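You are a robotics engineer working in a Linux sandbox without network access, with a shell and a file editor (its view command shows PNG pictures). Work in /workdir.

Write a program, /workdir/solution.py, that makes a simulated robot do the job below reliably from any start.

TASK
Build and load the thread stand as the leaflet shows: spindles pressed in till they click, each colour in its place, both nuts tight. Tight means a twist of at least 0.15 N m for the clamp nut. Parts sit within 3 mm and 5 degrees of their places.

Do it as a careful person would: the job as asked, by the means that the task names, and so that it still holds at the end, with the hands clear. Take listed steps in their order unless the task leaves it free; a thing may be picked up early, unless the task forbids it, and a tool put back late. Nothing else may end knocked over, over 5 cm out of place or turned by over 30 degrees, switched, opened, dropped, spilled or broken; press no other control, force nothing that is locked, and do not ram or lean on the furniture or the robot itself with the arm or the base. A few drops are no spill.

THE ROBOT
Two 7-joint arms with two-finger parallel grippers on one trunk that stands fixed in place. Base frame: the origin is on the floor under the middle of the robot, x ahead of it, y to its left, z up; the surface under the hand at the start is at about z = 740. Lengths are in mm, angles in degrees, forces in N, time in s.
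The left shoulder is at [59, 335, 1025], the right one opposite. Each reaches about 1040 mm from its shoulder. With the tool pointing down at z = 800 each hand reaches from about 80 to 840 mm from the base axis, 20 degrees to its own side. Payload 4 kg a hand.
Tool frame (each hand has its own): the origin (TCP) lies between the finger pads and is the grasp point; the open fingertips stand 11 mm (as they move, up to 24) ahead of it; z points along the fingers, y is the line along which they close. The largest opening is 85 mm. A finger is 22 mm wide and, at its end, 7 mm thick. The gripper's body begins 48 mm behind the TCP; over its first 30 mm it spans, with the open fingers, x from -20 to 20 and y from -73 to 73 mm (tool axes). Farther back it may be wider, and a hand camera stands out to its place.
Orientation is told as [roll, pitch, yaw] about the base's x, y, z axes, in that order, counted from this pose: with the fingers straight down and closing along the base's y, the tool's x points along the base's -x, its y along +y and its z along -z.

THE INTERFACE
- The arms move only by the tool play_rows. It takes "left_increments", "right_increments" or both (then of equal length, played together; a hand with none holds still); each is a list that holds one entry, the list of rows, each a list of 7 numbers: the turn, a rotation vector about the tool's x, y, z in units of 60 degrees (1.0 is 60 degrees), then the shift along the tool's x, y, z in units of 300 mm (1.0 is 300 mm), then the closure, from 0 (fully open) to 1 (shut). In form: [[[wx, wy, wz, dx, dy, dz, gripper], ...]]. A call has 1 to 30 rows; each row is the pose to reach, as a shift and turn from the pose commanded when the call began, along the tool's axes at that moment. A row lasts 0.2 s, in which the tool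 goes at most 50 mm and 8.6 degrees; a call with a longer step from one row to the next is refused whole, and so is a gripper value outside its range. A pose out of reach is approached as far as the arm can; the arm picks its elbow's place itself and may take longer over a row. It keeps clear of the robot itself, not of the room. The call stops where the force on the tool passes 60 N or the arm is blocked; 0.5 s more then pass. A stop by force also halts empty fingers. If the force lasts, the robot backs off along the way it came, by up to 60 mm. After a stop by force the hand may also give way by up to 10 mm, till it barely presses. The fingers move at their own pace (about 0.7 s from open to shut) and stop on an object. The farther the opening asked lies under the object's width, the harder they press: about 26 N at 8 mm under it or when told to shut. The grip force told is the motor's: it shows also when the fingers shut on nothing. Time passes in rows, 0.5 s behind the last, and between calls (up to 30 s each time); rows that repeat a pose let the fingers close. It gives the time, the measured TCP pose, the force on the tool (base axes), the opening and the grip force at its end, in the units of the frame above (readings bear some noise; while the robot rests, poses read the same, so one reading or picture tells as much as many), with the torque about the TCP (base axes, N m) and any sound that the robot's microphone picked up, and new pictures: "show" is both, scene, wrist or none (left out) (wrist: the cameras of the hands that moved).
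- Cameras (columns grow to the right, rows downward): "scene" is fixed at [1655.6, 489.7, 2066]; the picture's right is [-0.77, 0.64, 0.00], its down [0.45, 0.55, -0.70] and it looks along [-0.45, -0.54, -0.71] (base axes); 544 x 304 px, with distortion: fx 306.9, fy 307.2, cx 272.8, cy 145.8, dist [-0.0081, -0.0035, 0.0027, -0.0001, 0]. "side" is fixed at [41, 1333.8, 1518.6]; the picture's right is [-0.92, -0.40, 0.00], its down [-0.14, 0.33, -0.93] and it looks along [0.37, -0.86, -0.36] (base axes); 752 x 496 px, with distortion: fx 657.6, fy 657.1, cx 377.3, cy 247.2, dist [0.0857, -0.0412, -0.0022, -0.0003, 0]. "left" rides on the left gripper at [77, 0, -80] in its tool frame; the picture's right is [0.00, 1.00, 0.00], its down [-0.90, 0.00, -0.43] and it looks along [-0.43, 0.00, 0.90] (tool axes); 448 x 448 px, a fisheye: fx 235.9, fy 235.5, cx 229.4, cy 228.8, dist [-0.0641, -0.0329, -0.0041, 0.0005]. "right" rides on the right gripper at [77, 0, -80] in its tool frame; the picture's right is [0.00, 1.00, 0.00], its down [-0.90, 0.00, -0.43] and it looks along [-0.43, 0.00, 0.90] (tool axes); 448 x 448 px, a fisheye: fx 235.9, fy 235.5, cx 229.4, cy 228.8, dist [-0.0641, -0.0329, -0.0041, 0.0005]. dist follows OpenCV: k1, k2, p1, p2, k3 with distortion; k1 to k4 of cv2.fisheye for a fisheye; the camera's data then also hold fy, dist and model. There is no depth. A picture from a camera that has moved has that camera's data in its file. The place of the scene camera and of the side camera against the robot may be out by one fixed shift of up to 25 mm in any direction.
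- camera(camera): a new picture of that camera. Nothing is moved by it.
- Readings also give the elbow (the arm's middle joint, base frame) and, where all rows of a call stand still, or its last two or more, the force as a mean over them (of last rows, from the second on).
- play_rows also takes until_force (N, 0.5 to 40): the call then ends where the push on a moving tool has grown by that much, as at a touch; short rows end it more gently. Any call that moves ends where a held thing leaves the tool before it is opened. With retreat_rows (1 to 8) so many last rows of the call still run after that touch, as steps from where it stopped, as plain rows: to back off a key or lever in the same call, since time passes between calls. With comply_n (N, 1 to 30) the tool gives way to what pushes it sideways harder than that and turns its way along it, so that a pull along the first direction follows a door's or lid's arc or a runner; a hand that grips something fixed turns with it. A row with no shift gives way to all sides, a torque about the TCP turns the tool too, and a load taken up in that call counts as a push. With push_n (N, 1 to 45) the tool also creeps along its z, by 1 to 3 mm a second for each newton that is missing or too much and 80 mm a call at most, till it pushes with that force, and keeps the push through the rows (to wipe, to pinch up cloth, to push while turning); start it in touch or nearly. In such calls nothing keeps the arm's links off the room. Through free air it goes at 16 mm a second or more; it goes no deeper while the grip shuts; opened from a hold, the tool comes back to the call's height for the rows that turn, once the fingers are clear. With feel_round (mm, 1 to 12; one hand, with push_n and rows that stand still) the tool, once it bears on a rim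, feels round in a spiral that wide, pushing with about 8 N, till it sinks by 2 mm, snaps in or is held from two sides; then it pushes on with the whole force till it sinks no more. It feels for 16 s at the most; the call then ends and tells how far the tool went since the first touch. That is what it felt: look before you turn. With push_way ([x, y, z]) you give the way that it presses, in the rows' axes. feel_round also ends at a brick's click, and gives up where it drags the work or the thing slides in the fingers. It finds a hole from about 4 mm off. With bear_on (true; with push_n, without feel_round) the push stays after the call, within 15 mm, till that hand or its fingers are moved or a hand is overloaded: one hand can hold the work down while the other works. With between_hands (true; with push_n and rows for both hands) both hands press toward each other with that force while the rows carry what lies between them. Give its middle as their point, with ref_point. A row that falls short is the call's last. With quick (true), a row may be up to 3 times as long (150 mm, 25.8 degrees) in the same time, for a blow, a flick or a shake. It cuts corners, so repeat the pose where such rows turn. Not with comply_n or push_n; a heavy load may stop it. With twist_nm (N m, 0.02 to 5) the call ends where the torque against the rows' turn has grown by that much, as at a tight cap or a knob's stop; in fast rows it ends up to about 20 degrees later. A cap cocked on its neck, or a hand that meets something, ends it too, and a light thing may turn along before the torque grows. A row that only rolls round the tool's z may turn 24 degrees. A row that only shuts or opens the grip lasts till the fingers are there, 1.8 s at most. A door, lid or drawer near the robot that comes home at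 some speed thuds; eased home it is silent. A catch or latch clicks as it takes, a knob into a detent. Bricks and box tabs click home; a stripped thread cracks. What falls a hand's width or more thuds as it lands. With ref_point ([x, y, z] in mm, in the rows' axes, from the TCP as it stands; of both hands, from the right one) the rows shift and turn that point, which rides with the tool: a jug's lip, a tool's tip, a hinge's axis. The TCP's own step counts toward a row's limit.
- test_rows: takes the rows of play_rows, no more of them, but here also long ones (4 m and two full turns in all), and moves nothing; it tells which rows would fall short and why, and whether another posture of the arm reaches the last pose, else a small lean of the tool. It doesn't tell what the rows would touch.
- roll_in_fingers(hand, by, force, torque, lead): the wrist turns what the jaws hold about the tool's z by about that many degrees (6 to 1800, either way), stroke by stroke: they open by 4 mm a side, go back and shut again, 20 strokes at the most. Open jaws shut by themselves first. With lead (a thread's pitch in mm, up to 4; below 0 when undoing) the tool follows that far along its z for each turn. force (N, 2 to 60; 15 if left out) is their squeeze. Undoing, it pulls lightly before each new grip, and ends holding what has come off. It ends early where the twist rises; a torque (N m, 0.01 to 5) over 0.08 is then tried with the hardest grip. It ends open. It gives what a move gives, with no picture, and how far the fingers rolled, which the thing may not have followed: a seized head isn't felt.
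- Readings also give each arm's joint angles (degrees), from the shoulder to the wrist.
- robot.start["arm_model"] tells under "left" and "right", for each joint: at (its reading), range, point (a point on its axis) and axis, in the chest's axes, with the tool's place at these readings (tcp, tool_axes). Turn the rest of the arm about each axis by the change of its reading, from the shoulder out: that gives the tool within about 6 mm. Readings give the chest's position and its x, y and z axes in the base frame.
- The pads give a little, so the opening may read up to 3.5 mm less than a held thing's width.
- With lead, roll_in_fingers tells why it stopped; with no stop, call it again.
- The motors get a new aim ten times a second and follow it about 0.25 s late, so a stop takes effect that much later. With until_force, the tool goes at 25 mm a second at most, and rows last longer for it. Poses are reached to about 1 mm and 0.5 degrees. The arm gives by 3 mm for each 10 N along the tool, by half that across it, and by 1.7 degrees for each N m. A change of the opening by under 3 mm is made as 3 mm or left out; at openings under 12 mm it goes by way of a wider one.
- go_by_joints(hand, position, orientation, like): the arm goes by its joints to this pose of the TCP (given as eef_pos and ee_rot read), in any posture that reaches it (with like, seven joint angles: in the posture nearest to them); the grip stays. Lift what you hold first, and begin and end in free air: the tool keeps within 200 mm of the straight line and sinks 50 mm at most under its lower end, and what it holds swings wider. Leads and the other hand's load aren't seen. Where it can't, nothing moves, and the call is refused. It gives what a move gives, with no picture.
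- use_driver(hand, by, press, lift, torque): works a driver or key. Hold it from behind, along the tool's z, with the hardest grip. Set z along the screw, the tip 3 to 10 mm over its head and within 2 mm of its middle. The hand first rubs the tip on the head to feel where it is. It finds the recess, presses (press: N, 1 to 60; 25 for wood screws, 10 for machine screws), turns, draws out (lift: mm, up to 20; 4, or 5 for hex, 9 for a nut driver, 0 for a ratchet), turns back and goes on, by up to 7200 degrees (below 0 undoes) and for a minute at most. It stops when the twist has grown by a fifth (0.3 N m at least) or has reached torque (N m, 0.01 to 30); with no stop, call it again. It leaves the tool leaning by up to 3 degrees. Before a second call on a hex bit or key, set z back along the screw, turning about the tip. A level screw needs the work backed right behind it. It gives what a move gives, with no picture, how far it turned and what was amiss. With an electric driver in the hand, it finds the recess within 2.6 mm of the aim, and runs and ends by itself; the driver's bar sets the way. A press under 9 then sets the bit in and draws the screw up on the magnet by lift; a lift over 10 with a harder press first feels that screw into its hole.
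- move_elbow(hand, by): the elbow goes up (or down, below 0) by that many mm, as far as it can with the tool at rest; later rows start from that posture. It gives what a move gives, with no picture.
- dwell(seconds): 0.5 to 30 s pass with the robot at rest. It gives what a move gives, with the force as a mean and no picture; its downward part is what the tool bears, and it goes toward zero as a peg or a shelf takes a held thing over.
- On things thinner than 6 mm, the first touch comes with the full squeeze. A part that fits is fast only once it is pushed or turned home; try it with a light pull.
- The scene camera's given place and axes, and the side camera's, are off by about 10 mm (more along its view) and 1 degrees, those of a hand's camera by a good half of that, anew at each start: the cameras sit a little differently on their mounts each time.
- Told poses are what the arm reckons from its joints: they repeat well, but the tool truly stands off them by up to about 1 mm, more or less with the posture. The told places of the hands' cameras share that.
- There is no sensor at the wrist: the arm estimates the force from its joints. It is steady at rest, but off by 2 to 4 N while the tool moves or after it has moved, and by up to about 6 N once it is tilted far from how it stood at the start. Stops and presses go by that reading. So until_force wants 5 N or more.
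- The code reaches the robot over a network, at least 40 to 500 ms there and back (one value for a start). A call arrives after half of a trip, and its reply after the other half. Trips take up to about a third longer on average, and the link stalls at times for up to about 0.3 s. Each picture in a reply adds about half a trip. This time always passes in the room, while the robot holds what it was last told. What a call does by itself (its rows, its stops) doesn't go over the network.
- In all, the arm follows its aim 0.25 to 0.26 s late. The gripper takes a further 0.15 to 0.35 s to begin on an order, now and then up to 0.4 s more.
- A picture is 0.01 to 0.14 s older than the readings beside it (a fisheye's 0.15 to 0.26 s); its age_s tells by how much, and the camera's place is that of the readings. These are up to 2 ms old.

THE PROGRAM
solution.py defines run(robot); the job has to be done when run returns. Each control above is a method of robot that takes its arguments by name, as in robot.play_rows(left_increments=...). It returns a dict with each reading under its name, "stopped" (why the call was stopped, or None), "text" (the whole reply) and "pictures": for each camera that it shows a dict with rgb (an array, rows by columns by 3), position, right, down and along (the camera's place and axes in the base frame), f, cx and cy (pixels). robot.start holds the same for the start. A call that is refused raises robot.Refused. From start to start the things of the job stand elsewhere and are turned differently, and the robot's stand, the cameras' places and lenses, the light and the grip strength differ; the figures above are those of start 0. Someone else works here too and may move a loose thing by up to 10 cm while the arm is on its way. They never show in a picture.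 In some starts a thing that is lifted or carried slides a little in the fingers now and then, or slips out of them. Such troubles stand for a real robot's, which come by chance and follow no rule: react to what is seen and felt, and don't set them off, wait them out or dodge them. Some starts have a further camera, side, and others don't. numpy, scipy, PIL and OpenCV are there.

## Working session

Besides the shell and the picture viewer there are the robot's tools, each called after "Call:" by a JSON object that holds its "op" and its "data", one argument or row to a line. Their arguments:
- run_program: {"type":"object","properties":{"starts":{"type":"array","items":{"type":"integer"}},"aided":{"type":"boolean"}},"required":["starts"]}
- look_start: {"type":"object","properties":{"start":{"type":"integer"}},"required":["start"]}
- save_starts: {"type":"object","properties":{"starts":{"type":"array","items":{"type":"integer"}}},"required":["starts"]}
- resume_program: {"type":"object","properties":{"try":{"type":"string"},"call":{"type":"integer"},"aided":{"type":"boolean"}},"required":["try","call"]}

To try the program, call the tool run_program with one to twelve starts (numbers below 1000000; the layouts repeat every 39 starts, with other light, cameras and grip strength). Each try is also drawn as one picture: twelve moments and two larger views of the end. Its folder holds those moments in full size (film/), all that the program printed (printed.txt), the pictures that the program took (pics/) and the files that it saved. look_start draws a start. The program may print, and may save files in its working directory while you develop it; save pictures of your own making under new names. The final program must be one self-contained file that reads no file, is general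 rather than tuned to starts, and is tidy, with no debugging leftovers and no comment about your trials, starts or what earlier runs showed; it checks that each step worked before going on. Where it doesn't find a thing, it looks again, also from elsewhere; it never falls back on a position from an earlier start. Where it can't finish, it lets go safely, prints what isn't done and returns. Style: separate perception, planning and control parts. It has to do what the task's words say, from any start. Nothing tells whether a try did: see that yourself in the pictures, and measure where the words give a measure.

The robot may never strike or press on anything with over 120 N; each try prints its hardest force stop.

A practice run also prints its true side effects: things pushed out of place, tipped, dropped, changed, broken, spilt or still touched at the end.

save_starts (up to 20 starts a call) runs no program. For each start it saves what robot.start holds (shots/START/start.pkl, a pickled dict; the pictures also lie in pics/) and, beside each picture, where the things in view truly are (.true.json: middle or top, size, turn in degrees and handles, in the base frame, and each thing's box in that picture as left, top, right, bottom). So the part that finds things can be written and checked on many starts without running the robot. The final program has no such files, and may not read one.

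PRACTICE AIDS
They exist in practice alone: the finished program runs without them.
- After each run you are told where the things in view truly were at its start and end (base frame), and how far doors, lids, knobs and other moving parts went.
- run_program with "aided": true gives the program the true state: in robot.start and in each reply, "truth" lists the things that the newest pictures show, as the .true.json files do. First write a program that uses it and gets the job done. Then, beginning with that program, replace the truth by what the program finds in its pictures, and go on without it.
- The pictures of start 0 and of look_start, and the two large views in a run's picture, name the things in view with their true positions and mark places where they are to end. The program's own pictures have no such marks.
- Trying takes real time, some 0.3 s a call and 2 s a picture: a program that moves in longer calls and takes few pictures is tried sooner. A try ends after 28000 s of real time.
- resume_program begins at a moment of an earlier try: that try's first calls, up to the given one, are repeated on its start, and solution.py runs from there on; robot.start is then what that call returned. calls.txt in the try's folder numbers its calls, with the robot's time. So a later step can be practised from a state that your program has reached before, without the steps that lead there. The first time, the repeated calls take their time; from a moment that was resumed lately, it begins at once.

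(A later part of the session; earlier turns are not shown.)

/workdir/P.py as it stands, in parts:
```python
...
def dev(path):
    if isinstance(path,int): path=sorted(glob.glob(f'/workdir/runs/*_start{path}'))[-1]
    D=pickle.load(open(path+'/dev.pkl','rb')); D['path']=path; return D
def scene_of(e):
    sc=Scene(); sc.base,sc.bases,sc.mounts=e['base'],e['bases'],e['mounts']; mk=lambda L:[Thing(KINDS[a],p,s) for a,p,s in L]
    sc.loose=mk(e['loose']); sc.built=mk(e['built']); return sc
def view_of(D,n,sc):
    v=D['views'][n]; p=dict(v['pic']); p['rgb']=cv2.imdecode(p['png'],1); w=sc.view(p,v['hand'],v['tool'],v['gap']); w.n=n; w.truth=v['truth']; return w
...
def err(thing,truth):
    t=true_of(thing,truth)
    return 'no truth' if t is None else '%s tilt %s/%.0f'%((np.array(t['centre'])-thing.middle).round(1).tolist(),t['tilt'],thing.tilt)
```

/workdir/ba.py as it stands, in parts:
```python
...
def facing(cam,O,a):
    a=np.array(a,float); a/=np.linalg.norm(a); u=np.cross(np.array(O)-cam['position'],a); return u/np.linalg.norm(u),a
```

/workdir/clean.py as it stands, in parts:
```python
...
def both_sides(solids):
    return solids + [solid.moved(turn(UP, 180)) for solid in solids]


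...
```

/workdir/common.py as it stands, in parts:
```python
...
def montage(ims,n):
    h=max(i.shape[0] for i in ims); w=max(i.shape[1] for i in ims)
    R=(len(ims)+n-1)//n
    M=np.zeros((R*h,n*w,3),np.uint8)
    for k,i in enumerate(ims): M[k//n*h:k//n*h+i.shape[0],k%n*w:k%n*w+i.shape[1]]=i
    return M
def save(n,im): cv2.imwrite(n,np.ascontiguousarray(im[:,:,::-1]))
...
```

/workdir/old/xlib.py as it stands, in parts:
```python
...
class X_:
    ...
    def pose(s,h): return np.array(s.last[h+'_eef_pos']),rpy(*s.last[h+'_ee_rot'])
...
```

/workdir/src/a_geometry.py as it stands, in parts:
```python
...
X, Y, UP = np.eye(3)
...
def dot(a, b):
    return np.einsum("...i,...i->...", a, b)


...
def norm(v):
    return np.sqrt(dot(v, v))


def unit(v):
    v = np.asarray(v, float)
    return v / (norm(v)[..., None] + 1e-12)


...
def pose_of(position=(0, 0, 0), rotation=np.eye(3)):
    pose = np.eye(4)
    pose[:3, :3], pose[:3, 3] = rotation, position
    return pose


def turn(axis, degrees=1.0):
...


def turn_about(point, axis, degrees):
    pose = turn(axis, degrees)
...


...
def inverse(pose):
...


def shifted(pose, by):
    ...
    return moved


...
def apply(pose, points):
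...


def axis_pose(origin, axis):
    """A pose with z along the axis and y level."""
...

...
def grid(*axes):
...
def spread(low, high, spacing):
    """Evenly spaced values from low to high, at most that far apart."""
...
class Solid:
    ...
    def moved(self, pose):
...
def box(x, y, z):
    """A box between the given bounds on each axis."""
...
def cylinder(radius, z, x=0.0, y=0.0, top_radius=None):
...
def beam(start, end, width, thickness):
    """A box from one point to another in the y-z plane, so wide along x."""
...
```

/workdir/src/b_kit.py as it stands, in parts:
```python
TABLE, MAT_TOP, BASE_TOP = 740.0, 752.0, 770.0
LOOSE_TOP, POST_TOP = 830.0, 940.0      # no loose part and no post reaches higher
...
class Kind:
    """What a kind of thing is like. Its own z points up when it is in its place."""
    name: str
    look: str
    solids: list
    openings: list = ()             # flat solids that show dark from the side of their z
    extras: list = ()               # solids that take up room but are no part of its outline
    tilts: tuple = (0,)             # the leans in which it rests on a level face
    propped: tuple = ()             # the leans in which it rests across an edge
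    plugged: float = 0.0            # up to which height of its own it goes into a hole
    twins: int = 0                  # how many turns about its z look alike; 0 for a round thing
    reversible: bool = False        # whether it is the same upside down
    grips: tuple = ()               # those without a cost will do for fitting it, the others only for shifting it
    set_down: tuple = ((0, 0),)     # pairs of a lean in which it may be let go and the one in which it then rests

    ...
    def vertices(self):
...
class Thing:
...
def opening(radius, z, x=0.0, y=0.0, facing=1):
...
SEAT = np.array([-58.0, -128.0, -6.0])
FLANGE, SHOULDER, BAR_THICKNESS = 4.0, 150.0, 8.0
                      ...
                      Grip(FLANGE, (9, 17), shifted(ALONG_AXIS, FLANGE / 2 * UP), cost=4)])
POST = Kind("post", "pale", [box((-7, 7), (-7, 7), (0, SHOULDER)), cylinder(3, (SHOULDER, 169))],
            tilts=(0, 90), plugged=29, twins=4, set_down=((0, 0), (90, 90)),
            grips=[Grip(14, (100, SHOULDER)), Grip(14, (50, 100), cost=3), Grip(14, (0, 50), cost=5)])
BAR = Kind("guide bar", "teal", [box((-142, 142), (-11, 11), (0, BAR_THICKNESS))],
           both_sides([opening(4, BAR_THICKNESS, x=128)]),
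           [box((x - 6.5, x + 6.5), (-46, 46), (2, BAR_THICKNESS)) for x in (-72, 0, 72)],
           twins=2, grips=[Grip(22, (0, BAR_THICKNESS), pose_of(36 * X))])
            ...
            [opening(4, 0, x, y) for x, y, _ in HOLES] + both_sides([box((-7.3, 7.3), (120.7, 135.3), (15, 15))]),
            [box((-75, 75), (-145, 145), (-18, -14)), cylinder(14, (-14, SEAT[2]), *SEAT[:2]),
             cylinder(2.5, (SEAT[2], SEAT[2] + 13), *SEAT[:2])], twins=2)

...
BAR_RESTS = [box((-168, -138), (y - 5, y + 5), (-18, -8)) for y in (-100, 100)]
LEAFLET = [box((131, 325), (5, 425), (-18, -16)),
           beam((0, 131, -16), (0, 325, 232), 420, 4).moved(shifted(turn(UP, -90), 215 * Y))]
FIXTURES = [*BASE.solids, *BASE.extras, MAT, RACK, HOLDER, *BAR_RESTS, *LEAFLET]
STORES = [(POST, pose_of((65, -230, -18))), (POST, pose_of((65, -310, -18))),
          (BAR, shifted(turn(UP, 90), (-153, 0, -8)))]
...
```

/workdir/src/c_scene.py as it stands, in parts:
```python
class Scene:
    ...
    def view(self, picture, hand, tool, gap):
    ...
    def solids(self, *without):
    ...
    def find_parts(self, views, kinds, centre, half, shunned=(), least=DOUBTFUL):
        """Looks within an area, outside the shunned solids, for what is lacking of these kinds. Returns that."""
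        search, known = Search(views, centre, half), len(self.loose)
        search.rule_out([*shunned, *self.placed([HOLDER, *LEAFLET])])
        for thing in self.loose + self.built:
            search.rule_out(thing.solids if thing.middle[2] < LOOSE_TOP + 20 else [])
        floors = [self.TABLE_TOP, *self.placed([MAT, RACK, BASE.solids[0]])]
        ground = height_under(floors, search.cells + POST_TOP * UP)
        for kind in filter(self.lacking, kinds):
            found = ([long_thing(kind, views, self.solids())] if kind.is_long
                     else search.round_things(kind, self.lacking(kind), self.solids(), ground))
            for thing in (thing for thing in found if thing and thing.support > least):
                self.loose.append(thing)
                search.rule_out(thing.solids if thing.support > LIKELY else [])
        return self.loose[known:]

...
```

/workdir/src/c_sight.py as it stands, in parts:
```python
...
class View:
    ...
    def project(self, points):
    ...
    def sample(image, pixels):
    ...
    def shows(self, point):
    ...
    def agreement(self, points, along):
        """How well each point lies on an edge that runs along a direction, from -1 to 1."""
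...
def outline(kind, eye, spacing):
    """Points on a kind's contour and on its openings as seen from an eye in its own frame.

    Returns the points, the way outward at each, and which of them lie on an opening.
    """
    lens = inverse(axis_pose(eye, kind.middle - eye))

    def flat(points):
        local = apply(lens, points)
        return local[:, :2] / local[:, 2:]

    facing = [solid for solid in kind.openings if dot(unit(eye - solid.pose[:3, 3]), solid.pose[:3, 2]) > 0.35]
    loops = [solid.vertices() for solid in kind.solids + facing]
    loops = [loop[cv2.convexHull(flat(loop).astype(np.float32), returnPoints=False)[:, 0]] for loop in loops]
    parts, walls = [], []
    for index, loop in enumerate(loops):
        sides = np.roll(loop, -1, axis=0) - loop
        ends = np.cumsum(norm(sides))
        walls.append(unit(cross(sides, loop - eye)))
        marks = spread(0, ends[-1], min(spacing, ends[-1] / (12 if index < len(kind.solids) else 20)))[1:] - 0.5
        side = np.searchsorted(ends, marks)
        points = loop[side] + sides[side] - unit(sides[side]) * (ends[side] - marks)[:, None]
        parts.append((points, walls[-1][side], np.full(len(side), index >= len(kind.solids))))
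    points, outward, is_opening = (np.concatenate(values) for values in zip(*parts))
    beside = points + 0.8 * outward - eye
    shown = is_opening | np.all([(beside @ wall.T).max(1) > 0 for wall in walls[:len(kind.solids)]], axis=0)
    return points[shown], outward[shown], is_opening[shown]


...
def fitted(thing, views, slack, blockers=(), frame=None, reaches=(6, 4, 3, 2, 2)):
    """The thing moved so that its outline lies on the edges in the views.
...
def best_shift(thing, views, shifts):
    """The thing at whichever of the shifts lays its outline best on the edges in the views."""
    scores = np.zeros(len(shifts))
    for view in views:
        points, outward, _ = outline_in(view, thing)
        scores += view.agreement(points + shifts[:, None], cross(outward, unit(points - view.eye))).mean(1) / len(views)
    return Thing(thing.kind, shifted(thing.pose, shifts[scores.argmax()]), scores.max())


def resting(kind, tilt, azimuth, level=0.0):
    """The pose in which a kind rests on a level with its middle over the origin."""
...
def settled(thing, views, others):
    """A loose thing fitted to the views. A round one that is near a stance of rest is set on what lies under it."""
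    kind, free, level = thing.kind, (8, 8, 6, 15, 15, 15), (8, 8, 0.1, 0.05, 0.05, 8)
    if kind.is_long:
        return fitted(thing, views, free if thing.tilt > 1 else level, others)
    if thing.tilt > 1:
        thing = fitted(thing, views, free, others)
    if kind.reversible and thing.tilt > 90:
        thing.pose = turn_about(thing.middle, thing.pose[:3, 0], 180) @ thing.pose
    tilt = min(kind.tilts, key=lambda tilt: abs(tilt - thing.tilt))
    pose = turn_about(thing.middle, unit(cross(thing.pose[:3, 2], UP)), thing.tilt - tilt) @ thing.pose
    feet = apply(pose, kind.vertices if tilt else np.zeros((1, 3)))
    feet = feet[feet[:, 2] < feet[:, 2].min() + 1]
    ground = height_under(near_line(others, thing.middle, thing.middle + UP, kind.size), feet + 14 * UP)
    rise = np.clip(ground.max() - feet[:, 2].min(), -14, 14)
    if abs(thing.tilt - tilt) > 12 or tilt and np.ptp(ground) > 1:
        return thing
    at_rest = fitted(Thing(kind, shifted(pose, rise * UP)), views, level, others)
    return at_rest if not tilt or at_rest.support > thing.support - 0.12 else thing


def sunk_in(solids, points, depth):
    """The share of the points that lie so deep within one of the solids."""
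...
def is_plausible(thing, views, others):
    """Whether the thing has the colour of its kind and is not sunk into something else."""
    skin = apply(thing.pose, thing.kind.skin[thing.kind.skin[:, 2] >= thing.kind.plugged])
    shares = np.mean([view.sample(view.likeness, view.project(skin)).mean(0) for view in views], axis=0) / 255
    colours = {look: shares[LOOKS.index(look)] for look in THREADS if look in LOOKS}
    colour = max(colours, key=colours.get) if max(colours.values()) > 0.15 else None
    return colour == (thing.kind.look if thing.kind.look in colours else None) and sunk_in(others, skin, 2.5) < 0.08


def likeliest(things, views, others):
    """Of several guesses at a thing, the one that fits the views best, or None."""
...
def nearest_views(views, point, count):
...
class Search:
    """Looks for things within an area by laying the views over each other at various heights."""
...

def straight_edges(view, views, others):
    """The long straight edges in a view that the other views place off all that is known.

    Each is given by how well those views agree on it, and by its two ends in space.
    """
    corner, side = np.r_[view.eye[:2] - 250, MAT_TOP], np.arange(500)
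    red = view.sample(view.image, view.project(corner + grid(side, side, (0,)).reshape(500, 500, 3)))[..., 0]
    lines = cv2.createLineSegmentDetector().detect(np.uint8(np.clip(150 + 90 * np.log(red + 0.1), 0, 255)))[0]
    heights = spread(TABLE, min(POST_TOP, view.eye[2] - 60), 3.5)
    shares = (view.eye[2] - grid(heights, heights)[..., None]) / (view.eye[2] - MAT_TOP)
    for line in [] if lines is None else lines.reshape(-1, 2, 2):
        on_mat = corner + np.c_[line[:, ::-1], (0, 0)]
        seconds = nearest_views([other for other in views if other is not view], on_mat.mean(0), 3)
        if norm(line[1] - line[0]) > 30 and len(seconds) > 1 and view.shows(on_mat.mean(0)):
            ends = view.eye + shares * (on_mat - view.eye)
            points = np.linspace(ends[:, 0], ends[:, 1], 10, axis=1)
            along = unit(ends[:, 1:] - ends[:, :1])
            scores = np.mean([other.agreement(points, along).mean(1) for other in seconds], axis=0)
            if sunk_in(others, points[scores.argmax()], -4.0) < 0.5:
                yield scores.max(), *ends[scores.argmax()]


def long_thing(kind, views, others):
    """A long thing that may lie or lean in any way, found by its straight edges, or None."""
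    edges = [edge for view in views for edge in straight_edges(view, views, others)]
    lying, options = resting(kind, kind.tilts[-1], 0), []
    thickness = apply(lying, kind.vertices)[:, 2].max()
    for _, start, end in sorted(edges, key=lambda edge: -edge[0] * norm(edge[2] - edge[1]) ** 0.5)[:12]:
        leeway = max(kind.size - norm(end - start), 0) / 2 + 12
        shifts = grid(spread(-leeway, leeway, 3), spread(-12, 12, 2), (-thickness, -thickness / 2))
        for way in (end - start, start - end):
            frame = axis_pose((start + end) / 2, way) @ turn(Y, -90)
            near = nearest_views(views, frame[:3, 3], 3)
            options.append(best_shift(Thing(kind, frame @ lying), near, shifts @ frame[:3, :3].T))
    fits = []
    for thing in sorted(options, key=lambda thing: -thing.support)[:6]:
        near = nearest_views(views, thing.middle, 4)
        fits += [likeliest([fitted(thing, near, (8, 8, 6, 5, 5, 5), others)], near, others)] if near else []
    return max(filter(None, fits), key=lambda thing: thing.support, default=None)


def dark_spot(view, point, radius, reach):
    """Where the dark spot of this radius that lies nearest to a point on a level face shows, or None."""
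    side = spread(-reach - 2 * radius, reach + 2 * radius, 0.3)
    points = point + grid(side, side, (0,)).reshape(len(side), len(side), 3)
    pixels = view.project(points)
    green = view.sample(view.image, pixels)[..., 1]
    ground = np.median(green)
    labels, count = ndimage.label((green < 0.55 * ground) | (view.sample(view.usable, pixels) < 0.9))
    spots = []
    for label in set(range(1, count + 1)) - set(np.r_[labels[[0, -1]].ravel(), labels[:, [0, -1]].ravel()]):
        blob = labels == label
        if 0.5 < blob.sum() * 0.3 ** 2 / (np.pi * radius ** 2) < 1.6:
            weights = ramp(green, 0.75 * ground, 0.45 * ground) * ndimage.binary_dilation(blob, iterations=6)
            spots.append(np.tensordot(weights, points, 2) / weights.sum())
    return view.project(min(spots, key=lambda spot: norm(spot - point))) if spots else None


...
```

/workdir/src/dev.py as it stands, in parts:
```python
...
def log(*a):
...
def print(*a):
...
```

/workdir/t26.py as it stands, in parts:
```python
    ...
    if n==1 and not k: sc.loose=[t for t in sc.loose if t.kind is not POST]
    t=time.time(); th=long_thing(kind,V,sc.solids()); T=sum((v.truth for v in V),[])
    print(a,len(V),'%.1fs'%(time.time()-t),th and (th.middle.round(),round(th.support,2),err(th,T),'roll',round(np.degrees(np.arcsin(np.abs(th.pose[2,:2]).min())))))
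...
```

View /workdir/v/a.png

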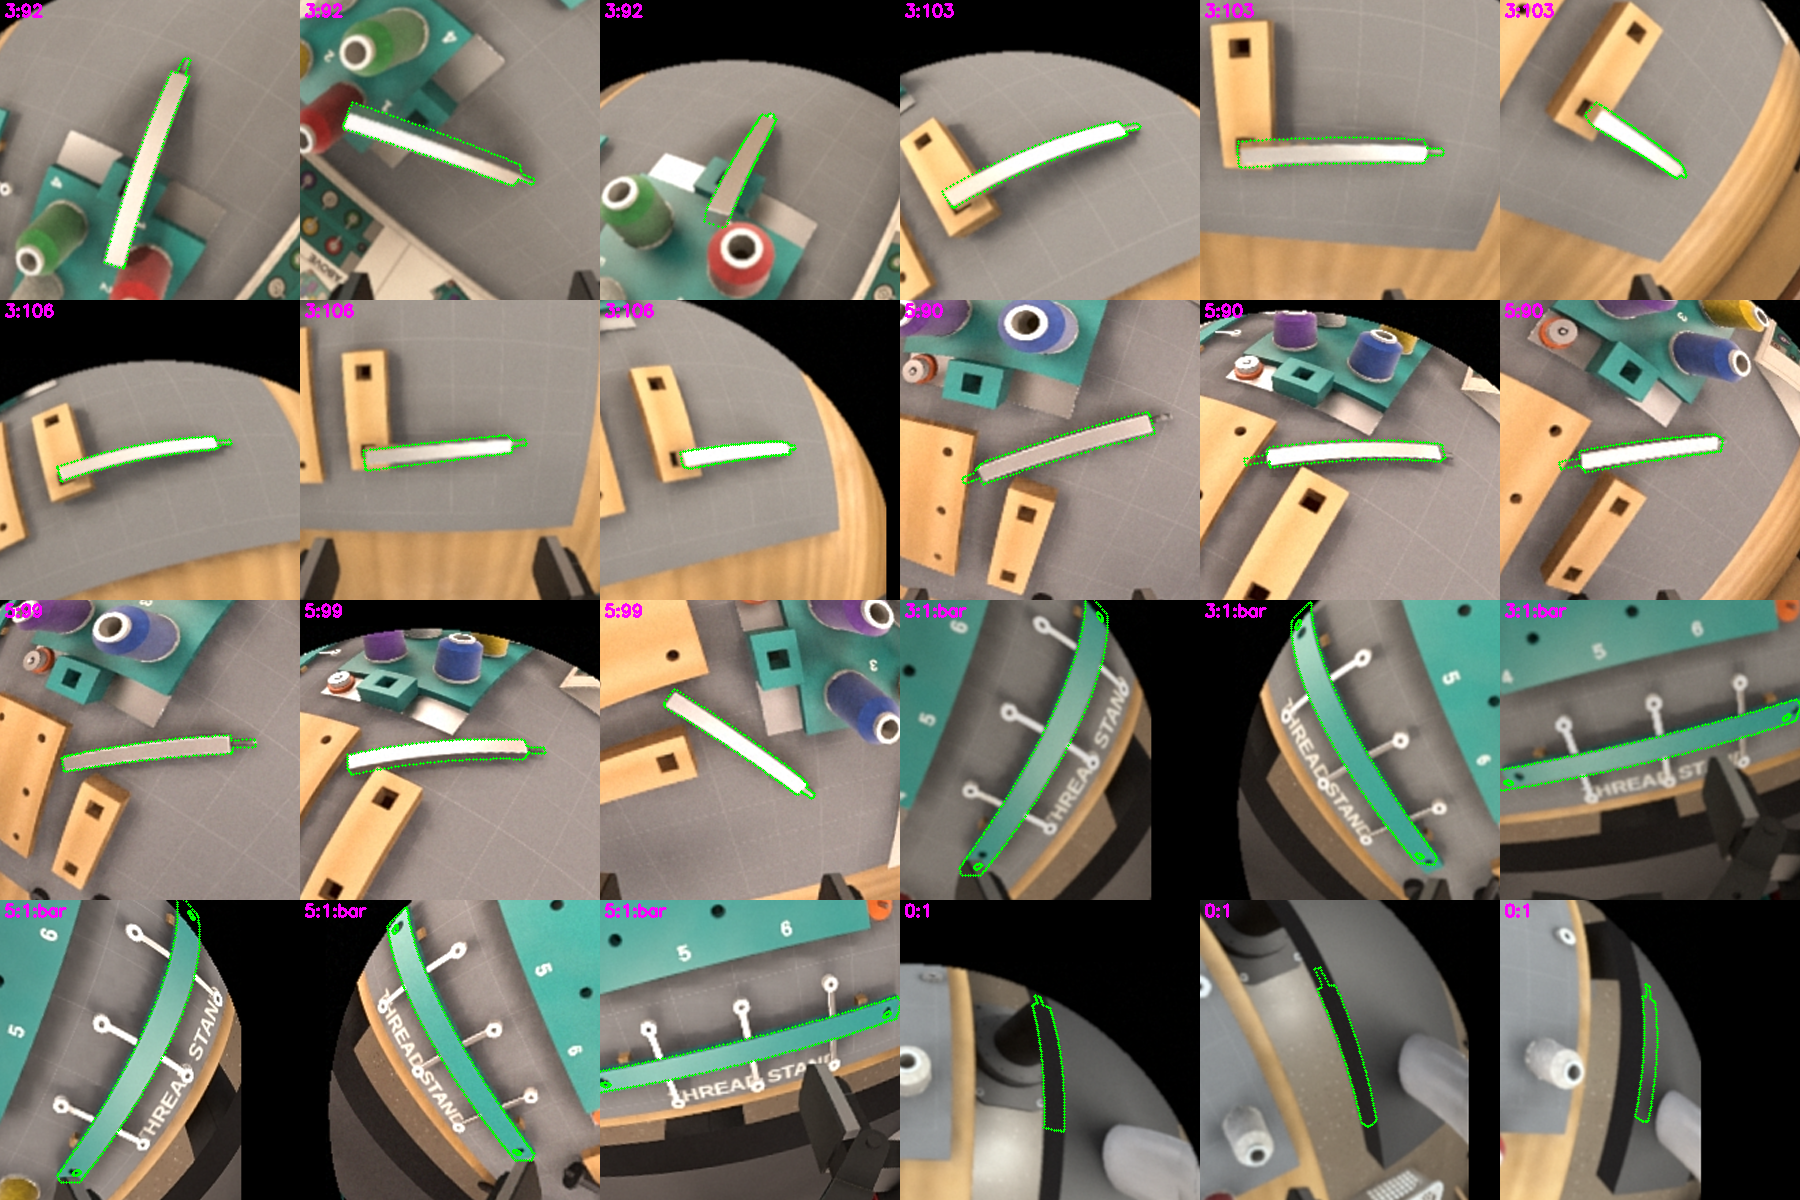

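```bash
cd /workdir; export OMP_NUM_THREADS=1; python3 - <<'E'
p='src/b_kit.py'; s=open(p).read()
s=s.replace('''    extras: list = ()  ''','''    faces: list = ()                # other flat solids whose edges show from the side of their z
    extras: list = ()  ''')
s=s.replace('''POST = Kind("post", "pale", [box((-7, 7), (-7, 7), (0, SHOULDER)), cylinder(3, (SHOULDER, 169))],
''','''POST_FACE = box((-7, 7), (0, SHOULDER), (7, 7)).moved(turn(X, 90))
POST = Kind("post", "pale", [box((-7, 7), (-7, 7), (0, SHOULDER)), cylinder(3, (SHOULDER, 169))],
            faces=[POST_FACE.moved(turn(UP, angle)) for angle in (0, 90, 180, 270)],
''')
s=s.replace('''           [box((x - 6.5, x + 6.5), (-46, 46), (2, BAR_THICKNESS)) for x in (-72, 0, 72)],''','''           extras=[box((x - 6.5, x + 6.5), (-46, 46), (2, BAR_THICKNESS)) for x in (-72, 0, 72)],''')
s=s.replace('''            [box((-75, 75), (-145, 145), (-18, -14)), cylinder(14, (-14, SEAT[2]), *SEAT[:2]),
             cylinder(2.5,''','''            extras=[box((-75, 75), (-145, 145), (-18, -14)), cylinder(14, (-14, SEAT[2]), *SEAT[:2]),
                    cylinder(2.5,''')
open(p,'w').write(s)
p='src/c_sight.py'; s=open(p).read()
s=s.replace('''    facing = [solid for solid in kind.openings if dot(unit(eye - solid.pose[:3, 3]), solid.pose[:3, 2]) > 0.35]
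    loops = [solid.vertices() for solid in kind.solids + facing]
''','''    def facing(flats):
        return [solid for solid in flats if dot(unit(eye - solid.pose[:3, 3]), solid.pose[:3, 2]) > 0.35]

    loops = [solid.vertices() for solid in kind.solids + facing(kind.faces) + facing(kind.openings)]
''')
s=s.replace('''np.full(len(side), index >= len(kind.solids))))
    points, outward, is_opening = (np.concatenate(values) for values in zip(*parts))
    beside = points + 0.8 * outward - eye
    shown = is_opening | np.all([(beside @ wall.T).max(1) > 0 for wall in walls[:len(kind.solids)]], axis=0)
    return points[shown], outward[shown], is_opening[shown]
''','''np.full(len(side), index)))
    points, outward, indices = (np.concatenate(values) for values in zip(*parts))
    beside = points + 0.8 * outward - eye
    shown = np.all([(beside @ wall.T).max(1) > 0 for wall in walls[:len(kind.solids)]], axis=0)
    shown |= indices >= len(kind.solids)
    return points[shown], outward[shown], indices[shown] >= len(kind.solids + facing(kind.faces))
''')
s=s.replace('''        return fitted(thing, views, free if thing.tilt > 1 else level, others)
''','''        return fitted(thing, views, (8, 8, 6, 2, 2, 2) if thing.tilt > 0.01 else level, others)
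''')
s=s.replace('''    """Whether the thing has the colour of its kind and is not sunk into something else."""
    skin = apply(thing.pose, thing.kind.skin[thing.kind.skin[:, 2] >= thing.kind.plugged])
''','''    """Whether the thing has the colour of its kind, and neither floats nor is sunk into something else."""
    skin = apply(thing.pose, thing.kind.skin)
    if not sunk_in(others, skin, -6.0) or sunk_in(others, skin[thing.kind.skin[:, 2] >= thing.kind.plugged], 2.5) > 0.08:
        return False
''')
s=s.replace(" and sunk_in(others, skin, 2.5) < 0.08\n","\n")
s=s.replace("fits += [likeliest([fitted(thing, near, (8, 8, 6, 5, 5, 5), others)], near, others)] if near else []","fits += [likeliest([thing], near, others)] if near else []")
s=s.replace("            if sunk_in(others, points[scores.argmax()], -4.0) < 0.5:","            if sunk_in(others, points[scores.argmax()], -4.0) < 0.5 and sunk_in(ground, points[scores.argmax()], -30):")
s=s.replace(" and sunk_in(ground, points[scores.argmax()], -30):",":")
open(p,'w').write(s)
E
python3 - <<'E'
from P import *
print(POST.faces[0].pose, POST.faces[0].half)
E
timeout 550 python3 t26.py 3:92 3:95 3:103 3:106 5:90 5:93 5:96 5:99 5:102 3:1:bar 5:1:bar 0:1
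```

```text
[[ 1.  0.  0.  0.]
 [ 0.  0. -1. -7.]
 [ 0.  1.  0. 75.]
 [ 0.  0.  0.  1.]] [ 7. 75.  0.]
3:92 3 2.9s (array([504.,  97., 786.]), np.float64(0.82), '[-0.4, 1.2, 0.0] tilt 112/112', 'roll', 3)
3:95 3 3.2s (array([505.,  97., 786.]), np.float64(0.76), '[-0.5, 1.3, 0.3] tilt 112/112', 'roll', 2)
3:103 3 2.4s (array([ 651., -376.,  772.]), np.float64(0.8), '[-0.3, 0.6, -0.1] tilt 102/102', 'roll', 0)
3:106 12 5.0s (array([ 651., -375.,  772.]), np.float64(0.82), '[-0.2, 0.4, -0.1] tilt 102/102', 'roll', 1)
5:90 3 3.2s (array([ 589., -276.,  759.]), np.float64(0.88), '[-0.7, -0.3, 0.1] tilt 90/90', 'roll', 1)
5:93 3 2.7s (array([ 589., -276.,  759.]), np.float64(0.79), '[-0.7, -0.1, 0.0] tilt 90/90', 'roll', 0)
5:96 3 2.9s (array([ 588., -276.,  759.]), np.float64(0.78), '[-0.3, -0.0, -0.1] tilt 90/90', 'roll', 0)
5:99 3 3.6s (array([ 589., -276.,  759.]), np.float64(0.8), '[-0.7, -0.1, 0.0] tilt 90/90', 'roll', 0)
5:102 3 2.9s (array([ 589., -276.,  759.]), np.float64(0.79), '[-0.8, -0.2, -0.0] tilt 90/90', 'roll', 0)
3:1:bar 20 11.4s None
5:1:bar 20 11.6s (array([ 351., -113.,  767.]), np.float64(0.72), '[1.1, -2.2, -1.2] tilt 0/2', 'roll', 1)
0:1 20 10.5s (array([ 286., -160.,  760.]), np.float64(0.49), '[284.5, -134.5, 76.1] tilt 0/91', 'roll', 2)
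```

```bash
cd /workdir; export OMP_NUM_THREADS=1; cat > t27.py <<'E'
from P import *
s,kind=int(sys.argv[1]),{'bar':BAR,'post':POST}[sys.argv[2]]
D=dev(s); e=[e for e in D['events'] if e['name']=='search'][0]; sc=scene_of(e); V=[view_of(D,k,sc) for k in e['views']]
sc.loose=[Thing(k,sc.base@p) for k,p in STORES if k is not kind]; o=sc.solids(); T=sum((v.truth for v in V),[])
E=[(ed,v.n) for v in V for ed in straight_edges(v,V,o)]; print(len(E))
for (sco,a,b),n in sorted(E,key=lambda e:-e[0][0]*norm(e[0][2]-e[0][1])**.5)[:16]: print(n,round(sco,2),(a-sc.base[:3,3]).round(),(b-sc.base[:3,3]).round())
import P
old=likeliest
def lk(things,views,others):
    f=settled(things[0],views,others); sk=apply(f.pose,kind.skin); print([v.n for v in views],round(things[0].support,2),round(f.support,2),err(things[0],T),err(f,T),sunk_in(others,sk,-6),sunk_in(others,sk,2.5),is_plausible(f,views,others)); return old(things,views,others)
P.likeliest=lk
P.long_thing(kind,V,o)
E
python3 t27.py 3 bar; python3 t27.py 0 post
```

```text
174
17 0.87 [129.  48.  11.] [129. 170.  11.]
10 0.73 [-298.  496.   15.] [-297.  323.   18.]
6 0.5 [-342. -302.  -27.] [-339.   55.  -23.]
12 0.6 [-299.  417.   11.] [-297.  175.   18.]
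17 0.79 [169. 176.  56.] [169.  50.  56.]
11 0.95 [129. 284.  11.] [128. 358.  42.]
14 0.86 [204. 187.  11.] [182. 110.  39.]
15 0.93 [-151.  -68.  -23.] [-141.   -5.    4.]
18 0.96 [-147.  -66.  -10.] [-135.  -12.   11.]
15 0.94 [-151.   10.  -23.] [-141.   64.    4.]
7 0.65 [168. 179.  59.] [169.  52.  56.]
19 0.92 [-140.    8.    5.] [-149.   67.  -13.]
8 0.86 [179. 338.  80.] [190. 408.  87.]
13 0.95 [-143.  -64.   -3.] [-143.   -6.   -3.]
4 0.62 [-295. -257.   18.] [-293. -392.   21.]
17 0.92 [-143.  -67.   -3.] [-143.   -6.   -3.]
[15, 16, 19, 20] 0.37 0.33 [2.1, 47.9, -0.9] tilt 0/21 [1.8, 46.2, -1.1] tilt 0/20 0.37988826815642457 0.22625698324022347 False
[15, 16, 19, 20] 0.37 0.33 [2.1, 47.9, -0.9] tilt 0/21 [1.8, 46.2, -1.1] tilt 0/20 0.37988826815642457 0.22625698324022347 False
[15, 19, 16, 20] 0.36 0.4 [1.6, -20.9, -0.0] tilt 0/16 [3.0, -24.3, 1.8] tilt 0/16 0.3854748603351955 0.23533519553072627 False
[15, 19, 16, 20] 0.36 0.4 [1.6, -20.9, -0.0] tilt 0/16 [3.0, -24.3, 1.8] tilt 0/16 0.3854748603351955 0.23533519553072627 False
[10, 12, 11] 0.35 0.6 [155.3, -317.3, -18.2] tilt 0/2 [152.7, -319.4, -24.5] tilt 0/1 0.0 0.0 False
[10, 12, 11] 0.35 0.6 [155.3, -317.3, -18.2] tilt 0/2 [152.7, -319.4, -24.5] tilt 0/1 0.0 0.0 False
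142
14 0.79 [130. 295. -12.] [127.   8.  -5.]
13 0.88 [129.  46.  12.] [129. 169.  12.]
10 0.73 [-298.  492.   15.] [-296.  318.   19.]
4 0.73 [-343. -326.  -30.] [-337. -154.  -19.]
17 0.85 [128.  47.  15.] [129. 170.  12.]
14 0.85 [129.  54.  12.] [128. 174.  16.]
12 0.61 [-296.  400.   19.] [-300.  169.   12.]
13 0.75 [174. 182.  50.] [166.  48.  60.]
14 0.86 [172. 178.  54.] [168. 103.  58.]
18 0.81 [-212.  -14.   -2.] [-212.  -96.   -2.]
11 0.81 [134. 283.   1.] [145. 361.  15.]
8 0.84 [179. 336.  81.] [191. 409.  84.]
17 0.85 [168. 177.  60.] [168. 108.  56.]
16 0.85 [-138.    3.    8.] [-139.   66.    5.]
6 0.45 [-303. -120.   -2.] [-292. -333.   22.]
8 0.85 [172. 345.  50.] [165. 289.  43.]
[10, 12, 9, 11] 0.46 0.38 [373.0, -626.0, 56.3] tilt 0/91 [377.3, -622.4, 61.4] tilt 0/91 0.0 0.0 False
[10, 12, 9, 11] 0.45 0.36 [373.0, -629.0, 56.3] tilt 0/89 [377.0, -626.2, 61.0] tilt 0/89 0.0 0.0 False
[19, 20, 6, 18] 0.45 0.49 [283.9, -154.8, 75.4] tilt 0/90 [284.7, -150.8, 76.3] tilt 0/90 0.236318407960199 0.0 True
[6, 20, 19, 18] 0.44 0.49 [283.9, -134.1, 75.4] tilt 0/90 [284.5, -134.5, 76.1] tilt 0/91 0.22388059701492538 0.0 True
[10, 12, 11, 20] 0.44 0.42 [370.0, -527.4, 50.8] tilt 0/92 [375.7, -520.7, 57.3] tilt 0/91 0.0 0.0 False
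[8, 7, 11, 17] 0.4 0.4 [-66.7, -535.9, 68.2] tilt 0/80 [-66.4, -531.1, 71.5] tilt 0/80 0.6044776119402985 0.13432835820895522 True
```

```bash
cd /workdir; export OMP_NUM_THREADS=1; cat > t28.py <<'E'
from P import *
from scipy.optimize import minimize
ims=[]
for s in (0,9):
    D=dev(s); e=[e for e in D['events'] if e['name']=='search'][0]; sc=scene_of(e); V=[view_of(D,k,sc) for k in e['views']]
    V=[v for v in V if v.shows(apply(sc.base,(190,200,70)))]
    def pts(p,u,y): return apply(sc.base,np.stack([129+u*np.cos(np.radians(p[1])),y,p[0]+u*np.sin(np.radians(p[1]))],-1))
    u,y=np.meshgrid(np.arange(5,120,1.),np.arange(30,400,1.),indexing='ij')
    def cost(p):
        P_=pts(p,u,y); I=[]; W=[]
        for v in V:
            px=v.project(P_); g=v.sample(v.image,px).mean(2); I.append(cv2.GaussianBlur(g,(0,0),2)-cv2.GaussianBlur(g,(0,0),10)); W.append(v.sample(v.usable,px)>.9)
        I,W=np.array(I),np.array(W); m=(I*W).sum(0)/(W.sum(0)+1e-6); return ((I-m)**2*W).sum()/((I**2*W).sum())
    best=min((cost((z,a)),z,a) for z in range(-20,25,5) for a in range(40,62,4)); r=minimize(cost,best[1:],method='Nelder-Mead',options=dict(xatol=.2,fatol=1e-3)); print(s,[v.n for v in V],r.x,r.fun)
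    u2,y2=np.meshgrid(np.arange(380,-60,-1.),np.arange(480,-40,-1.),indexing='ij')
    for v in V[:3]:
        im=v.sample(v.rgb,v.project(pts(r.x,u2,y2))).copy(); im[380,:]=(255,0,0); im[80,:]=(255,0,0); im[:,480-5]=(255,0,0); im[:,480-425]=(255,0,0); ims.append(im)
save('v/a.png',montage(ims,3))
E
python3 t28.py
```

```text
0 [7, 12, 13, 15, 17, 18] [-13.64  59.97] 0.034818928512573184
9 [7, 12, 13, 15, 17, 18] [-14.17  59.06] 0.06259024597891008
```

View /workdir/v/a.png

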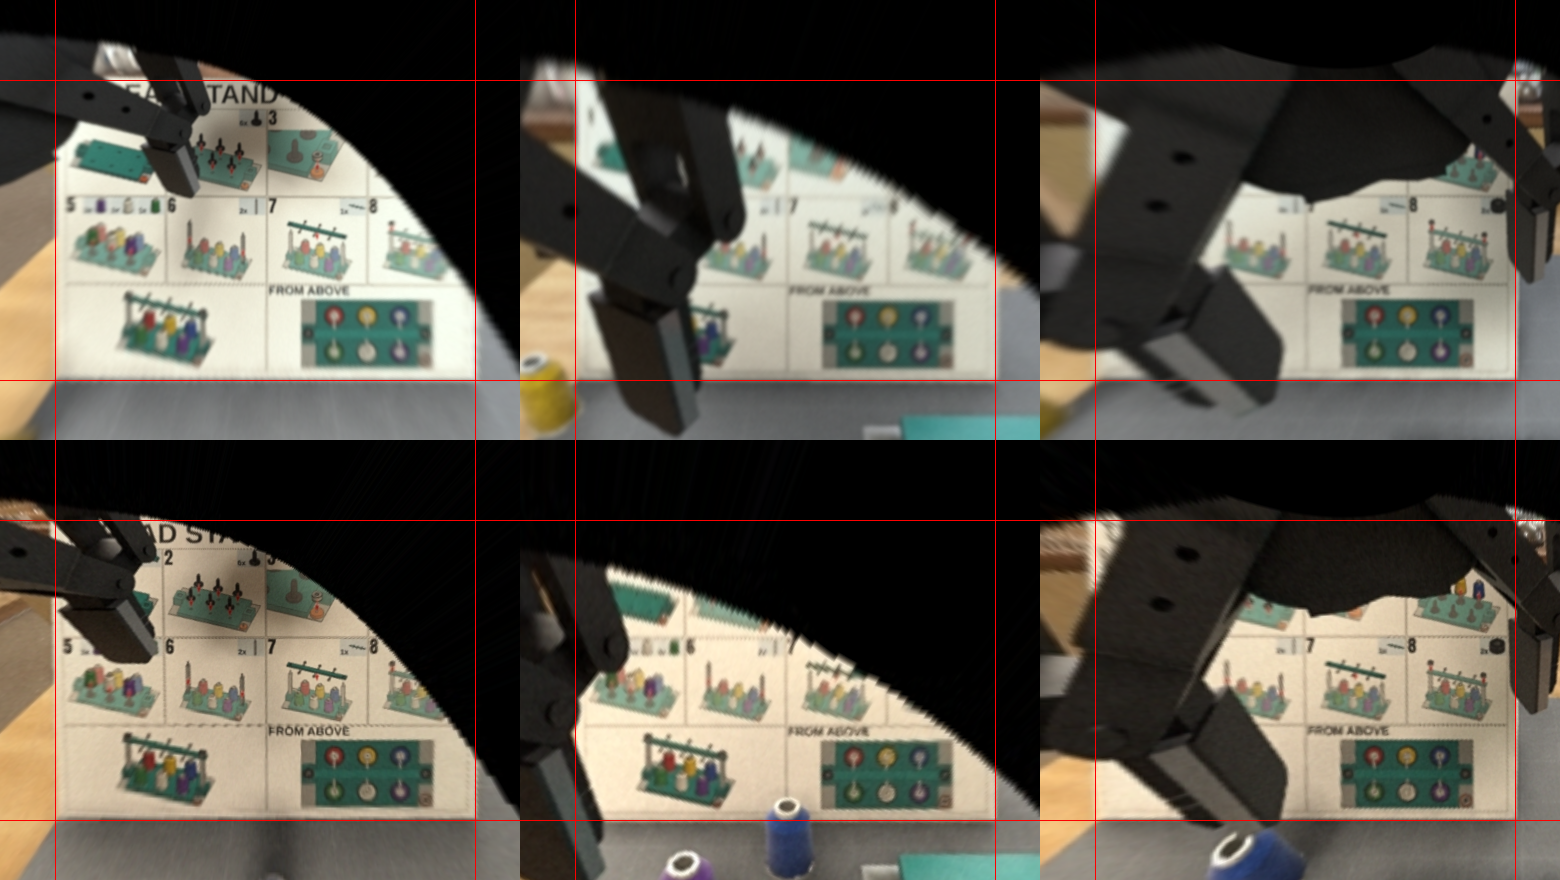

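```bash
cd /workdir; export OMP_NUM_THREADS=1; python3 - <<'E'
p='src/b_kit.py'; s=open(p).read()
s=s.replace('''LEAFLET = [box((131, 325), (5, 425), (-18, -16)),
           beam((0, 131, -16), (0, 325, 232), 420, 4).moved(shifted(turn(UP, -90), 215 * Y))]
''','''LEAFLET = [beam((0, foot, -17), (0, 280, 245), 424, 4).moved(shifted(turn(UP, -90), 215 * Y)) for foot in (129, 330)]
''')
s=s.replace('''           both_sides([opening(4, BAR_THICKNESS, x=128)]),
''','''           both_sides([opening(4, BAR_THICKNESS, x=128)]), [box((-142, 142), (-11, 11), (BAR_THICKNESS,) * 2)],
''')
open(p,'w').write(s)
p='src/c_sight.py'; s=open(p).read()
a=s.index('def straight_edges('); b=s.index('def dark_spot(')
s=s[:a].rstrip('\n')+'''

    def straight_edges(self, view, others):
        """The long straight edges in a view that the other views place off all that is known.

        Each is given by how well those views agree on it, and by its two ends in space.
        """
        low, high = self.cells[0, 0] + MAT_TOP * UP, self.cells[-1, -1]
        x, y = (np.arange(low[axis], high[axis]) for axis in (0, 1))
        red = view.sample(view.image, view.project(grid(x, y, (MAT_TOP,)).reshape(len(x), len(y), 3)))[..., 0]
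        lines = cv2.createLineSegmentDetector().detect(np.uint8(np.clip(150 + 90 * np.log(red + 0.1), 0, 255)))[0]
        heights = spread(TABLE, min(POST_TOP, view.eye[2] - 60), 3.5)
        shares = (view.eye[2] - grid(heights, heights)[..., None]) / (view.eye[2] - MAT_TOP)
        for line in [] if lines is None else lines.reshape(-1, 2, 2):
            on_mat = low + np.c_[line[:, ::-1], (0, 0)]
            if norm(line[1] - line[0]) < 30 or view not in nearest_views(self.views, on_mat.mean(0), 3):
                continue
            ends = view.eye + shares * (on_mat - view.eye)
            points, along = np.linspace(ends[:, 0], ends[:, 1], 10, axis=1), unit(ends[:, 1:] - ends[:, :1])
            scores = np.mean([other.agreement(points, along).mean(1)
                              for other in nearest_views(self.views, on_mat.mean(0), 6)], axis=0)
            if sunk_in(others, points[scores.argmax()], -4.0) < 0.5:
                yield scores.max(), *ends[scores.argmax()]

    def long_things(self, kind, others):
        """A list with the likeliest long thing of a kind, if there is one; it may lie or lean in any way."""
        edges = [edge for view in self.views for edge in self.straight_edges(view, others)]
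        lying, options = resting(kind, kind.tilts[-1], 0), []
        thickness = apply(lying, kind.vertices)[:, 2].max()
        for _, start, end in sorted(edges, key=lambda edge: -edge[0] * norm(edge[2] - edge[1]) ** 0.3)[:14]:
            leeway = max(kind.size - norm(end - start), 0) / 2 + 12
            shifts = grid(spread(-leeway, leeway, 3), spread(-12, 12, 2), (-thickness, -thickness / 2))
            views = nearest_views(self.views, (start + end) / 2, 4)
            for way in (end - start, start - end):
                frame = axis_pose((start + end) / 2, way) @ turn(Y, -90)
                options.append(best_shift(Thing(kind, frame @ lying), views, shifts @ frame[:3, :3].T))
        options = sorted(options, key=lambda thing: -thing.support)[:8]
        fits = [likeliest([thing], thing.views, others) for thing in options if thing.support > 0.2]
        return sorted(filter(None, fits), key=lambda thing: -thing.support)[:1]


def hold_in(view, kind, hold):
    """The tool's pose in the frame of the thing that it holds, as a view from that hand shows it."""
    pads, expected = view.tool @ pose_of(12 * UP), Thing(kind, view.tool @ inverse(hold))
    slides = grid(spread(-36, 36, 2), (0,), spread(-36, 36, 2))
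    slides = slides[norm(slides) <= 36] @ pads[:3, :3].T
    turned = [Thing(kind, turn_about(pads[:3, 3], pads[:3, 1], angle) @ expected.pose) for angle in spread(-32, 32, 4)]
    slid = sorted((best_shift(thing, [view], slides) for thing in turned), key=lambda thing: -thing.support)
    fits = [fitted(thing, [view], (2, 0.6, 2, 0.5, 2.5, 0.5), frame=pads) for thing in [expected, *slid[:3]]]
    return fits


'''+s[b:]
s=s.replace("    return Thing(thing.kind, shifted(thing.pose, shifts[scores.argmax()]), scores.max())","    return Thing(thing.kind, shifted(thing.pose, shifts[scores.argmax()]), scores.max(), views)")
open(p,'w').write(s)
p='src/c_scene.py'; s=open(p).read()
s=s.replace('''            found = ([long_thing(kind, views, self.solids())] if kind.is_long
''','''            found = (search.long_things(kind, self.solids()) if kind.is_long
''').replace("if thing and thing.support > least","if thing.support > least")
open(p,'w').write(s)
s=open('t26.py').read()
s=s.replace("th=long_thing(kind,V,sc.solids())","th=(Search(V,e['centre'],e['half']).long_things(kind,sc.solids())+[None])[0]")
open('t26.py','w').write(s)
E
(timeout 550 python3 t26.py 3:92 3:95 3:103 3:106 5:90 5:93 5:96 5:99 5:102 > tmp/a.txt & timeout 550 python3 t26.py 3:1:bar 5:1:bar 9:1:bar 12:1:bar 0:1 5:1 9:1 > tmp/b.txt; wait); cat tmp/a.txt tmp/b.txt
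```

```text
3:92 3 4.3s (array([504.,  97., 786.]), np.float64(0.82), '[-0.4, 1.2, 0.1] tilt 112/112', 'roll', 3)
3:95 3 4.2s (array([504.,  97., 786.]), np.float64(0.77), '[-0.5, 1.3, 0.3] tilt 112/112', 'roll', 2)
3:103 3 2.5s (array([ 652., -376.,  772.]), np.float64(0.8), '[-0.6, 0.6, 0.0] tilt 102/102', 'roll', 0)
3:106 12 5.1s (array([ 651., -375.,  772.]), np.float64(0.82), '[-0.2, 0.4, 0.0] tilt 102/102', 'roll', 1)
5:90 3 3.9s (array([ 589., -276.,  759.]), np.float64(0.88), '[-0.7, -0.3, 0.1] tilt 90/90', 'roll', 1)
5:93 3 3.9s (array([ 589., -276.,  759.]), np.float64(0.78), '[-0.7, -0.0, -0.0] tilt 90/90', 'roll', 0)
5:96 3 3.8s (array([ 588., -276.,  759.]), np.float64(0.78), '[-0.2, -0.0, -0.1] tilt 90/90', 'roll', 0)
5:99 3 4.1s (array([ 589., -276.,  759.]), np.float64(0.81), '[-0.7, -0.2, 0.2] tilt 90/90', 'roll', 0)
5:102 3 3.7s (array([ 589., -276.,  759.]), np.float64(0.8), '[-0.8, -0.3, 0.1] tilt 90/90', 'roll', 0)
3:1:bar 20 17.1s (array([352., -65., 766.]), np.float64(0.85), '[-0.1, 0.5, 0.2] tilt 0/0', 'roll', 0)
5:1:bar 20 18.6s (array([ 353., -115.,  766.]), np.float64(0.91), '[-0.8, 0.2, -0.1] tilt 0/0', 'roll', 0)
9:1:bar 20 18.9s (array([404.,  36., 767.]), np.float64(0.9), '[-1.6, -0.7, -0.9] tilt 0/0', 'roll', 0)
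12:1:bar 20 17.6s (array([351., -15., 764.]), np.float64(0.87), '[1.1, 0.2, 2.0] tilt 0/0', 'roll', 0)
0:1 20 14.0s None
5:1 20 13.9s (array([285.,   5., 761.]), np.float64(0.6), '[284.5, -350.4, 75.3] tilt 0/90', 'roll', 4)
9:1 20 13.6s (array([326., 138., 748.]), np.float64(0.5), '[294.3, -332.9, 88.0] tilt 0/90', 'roll', 0)
```

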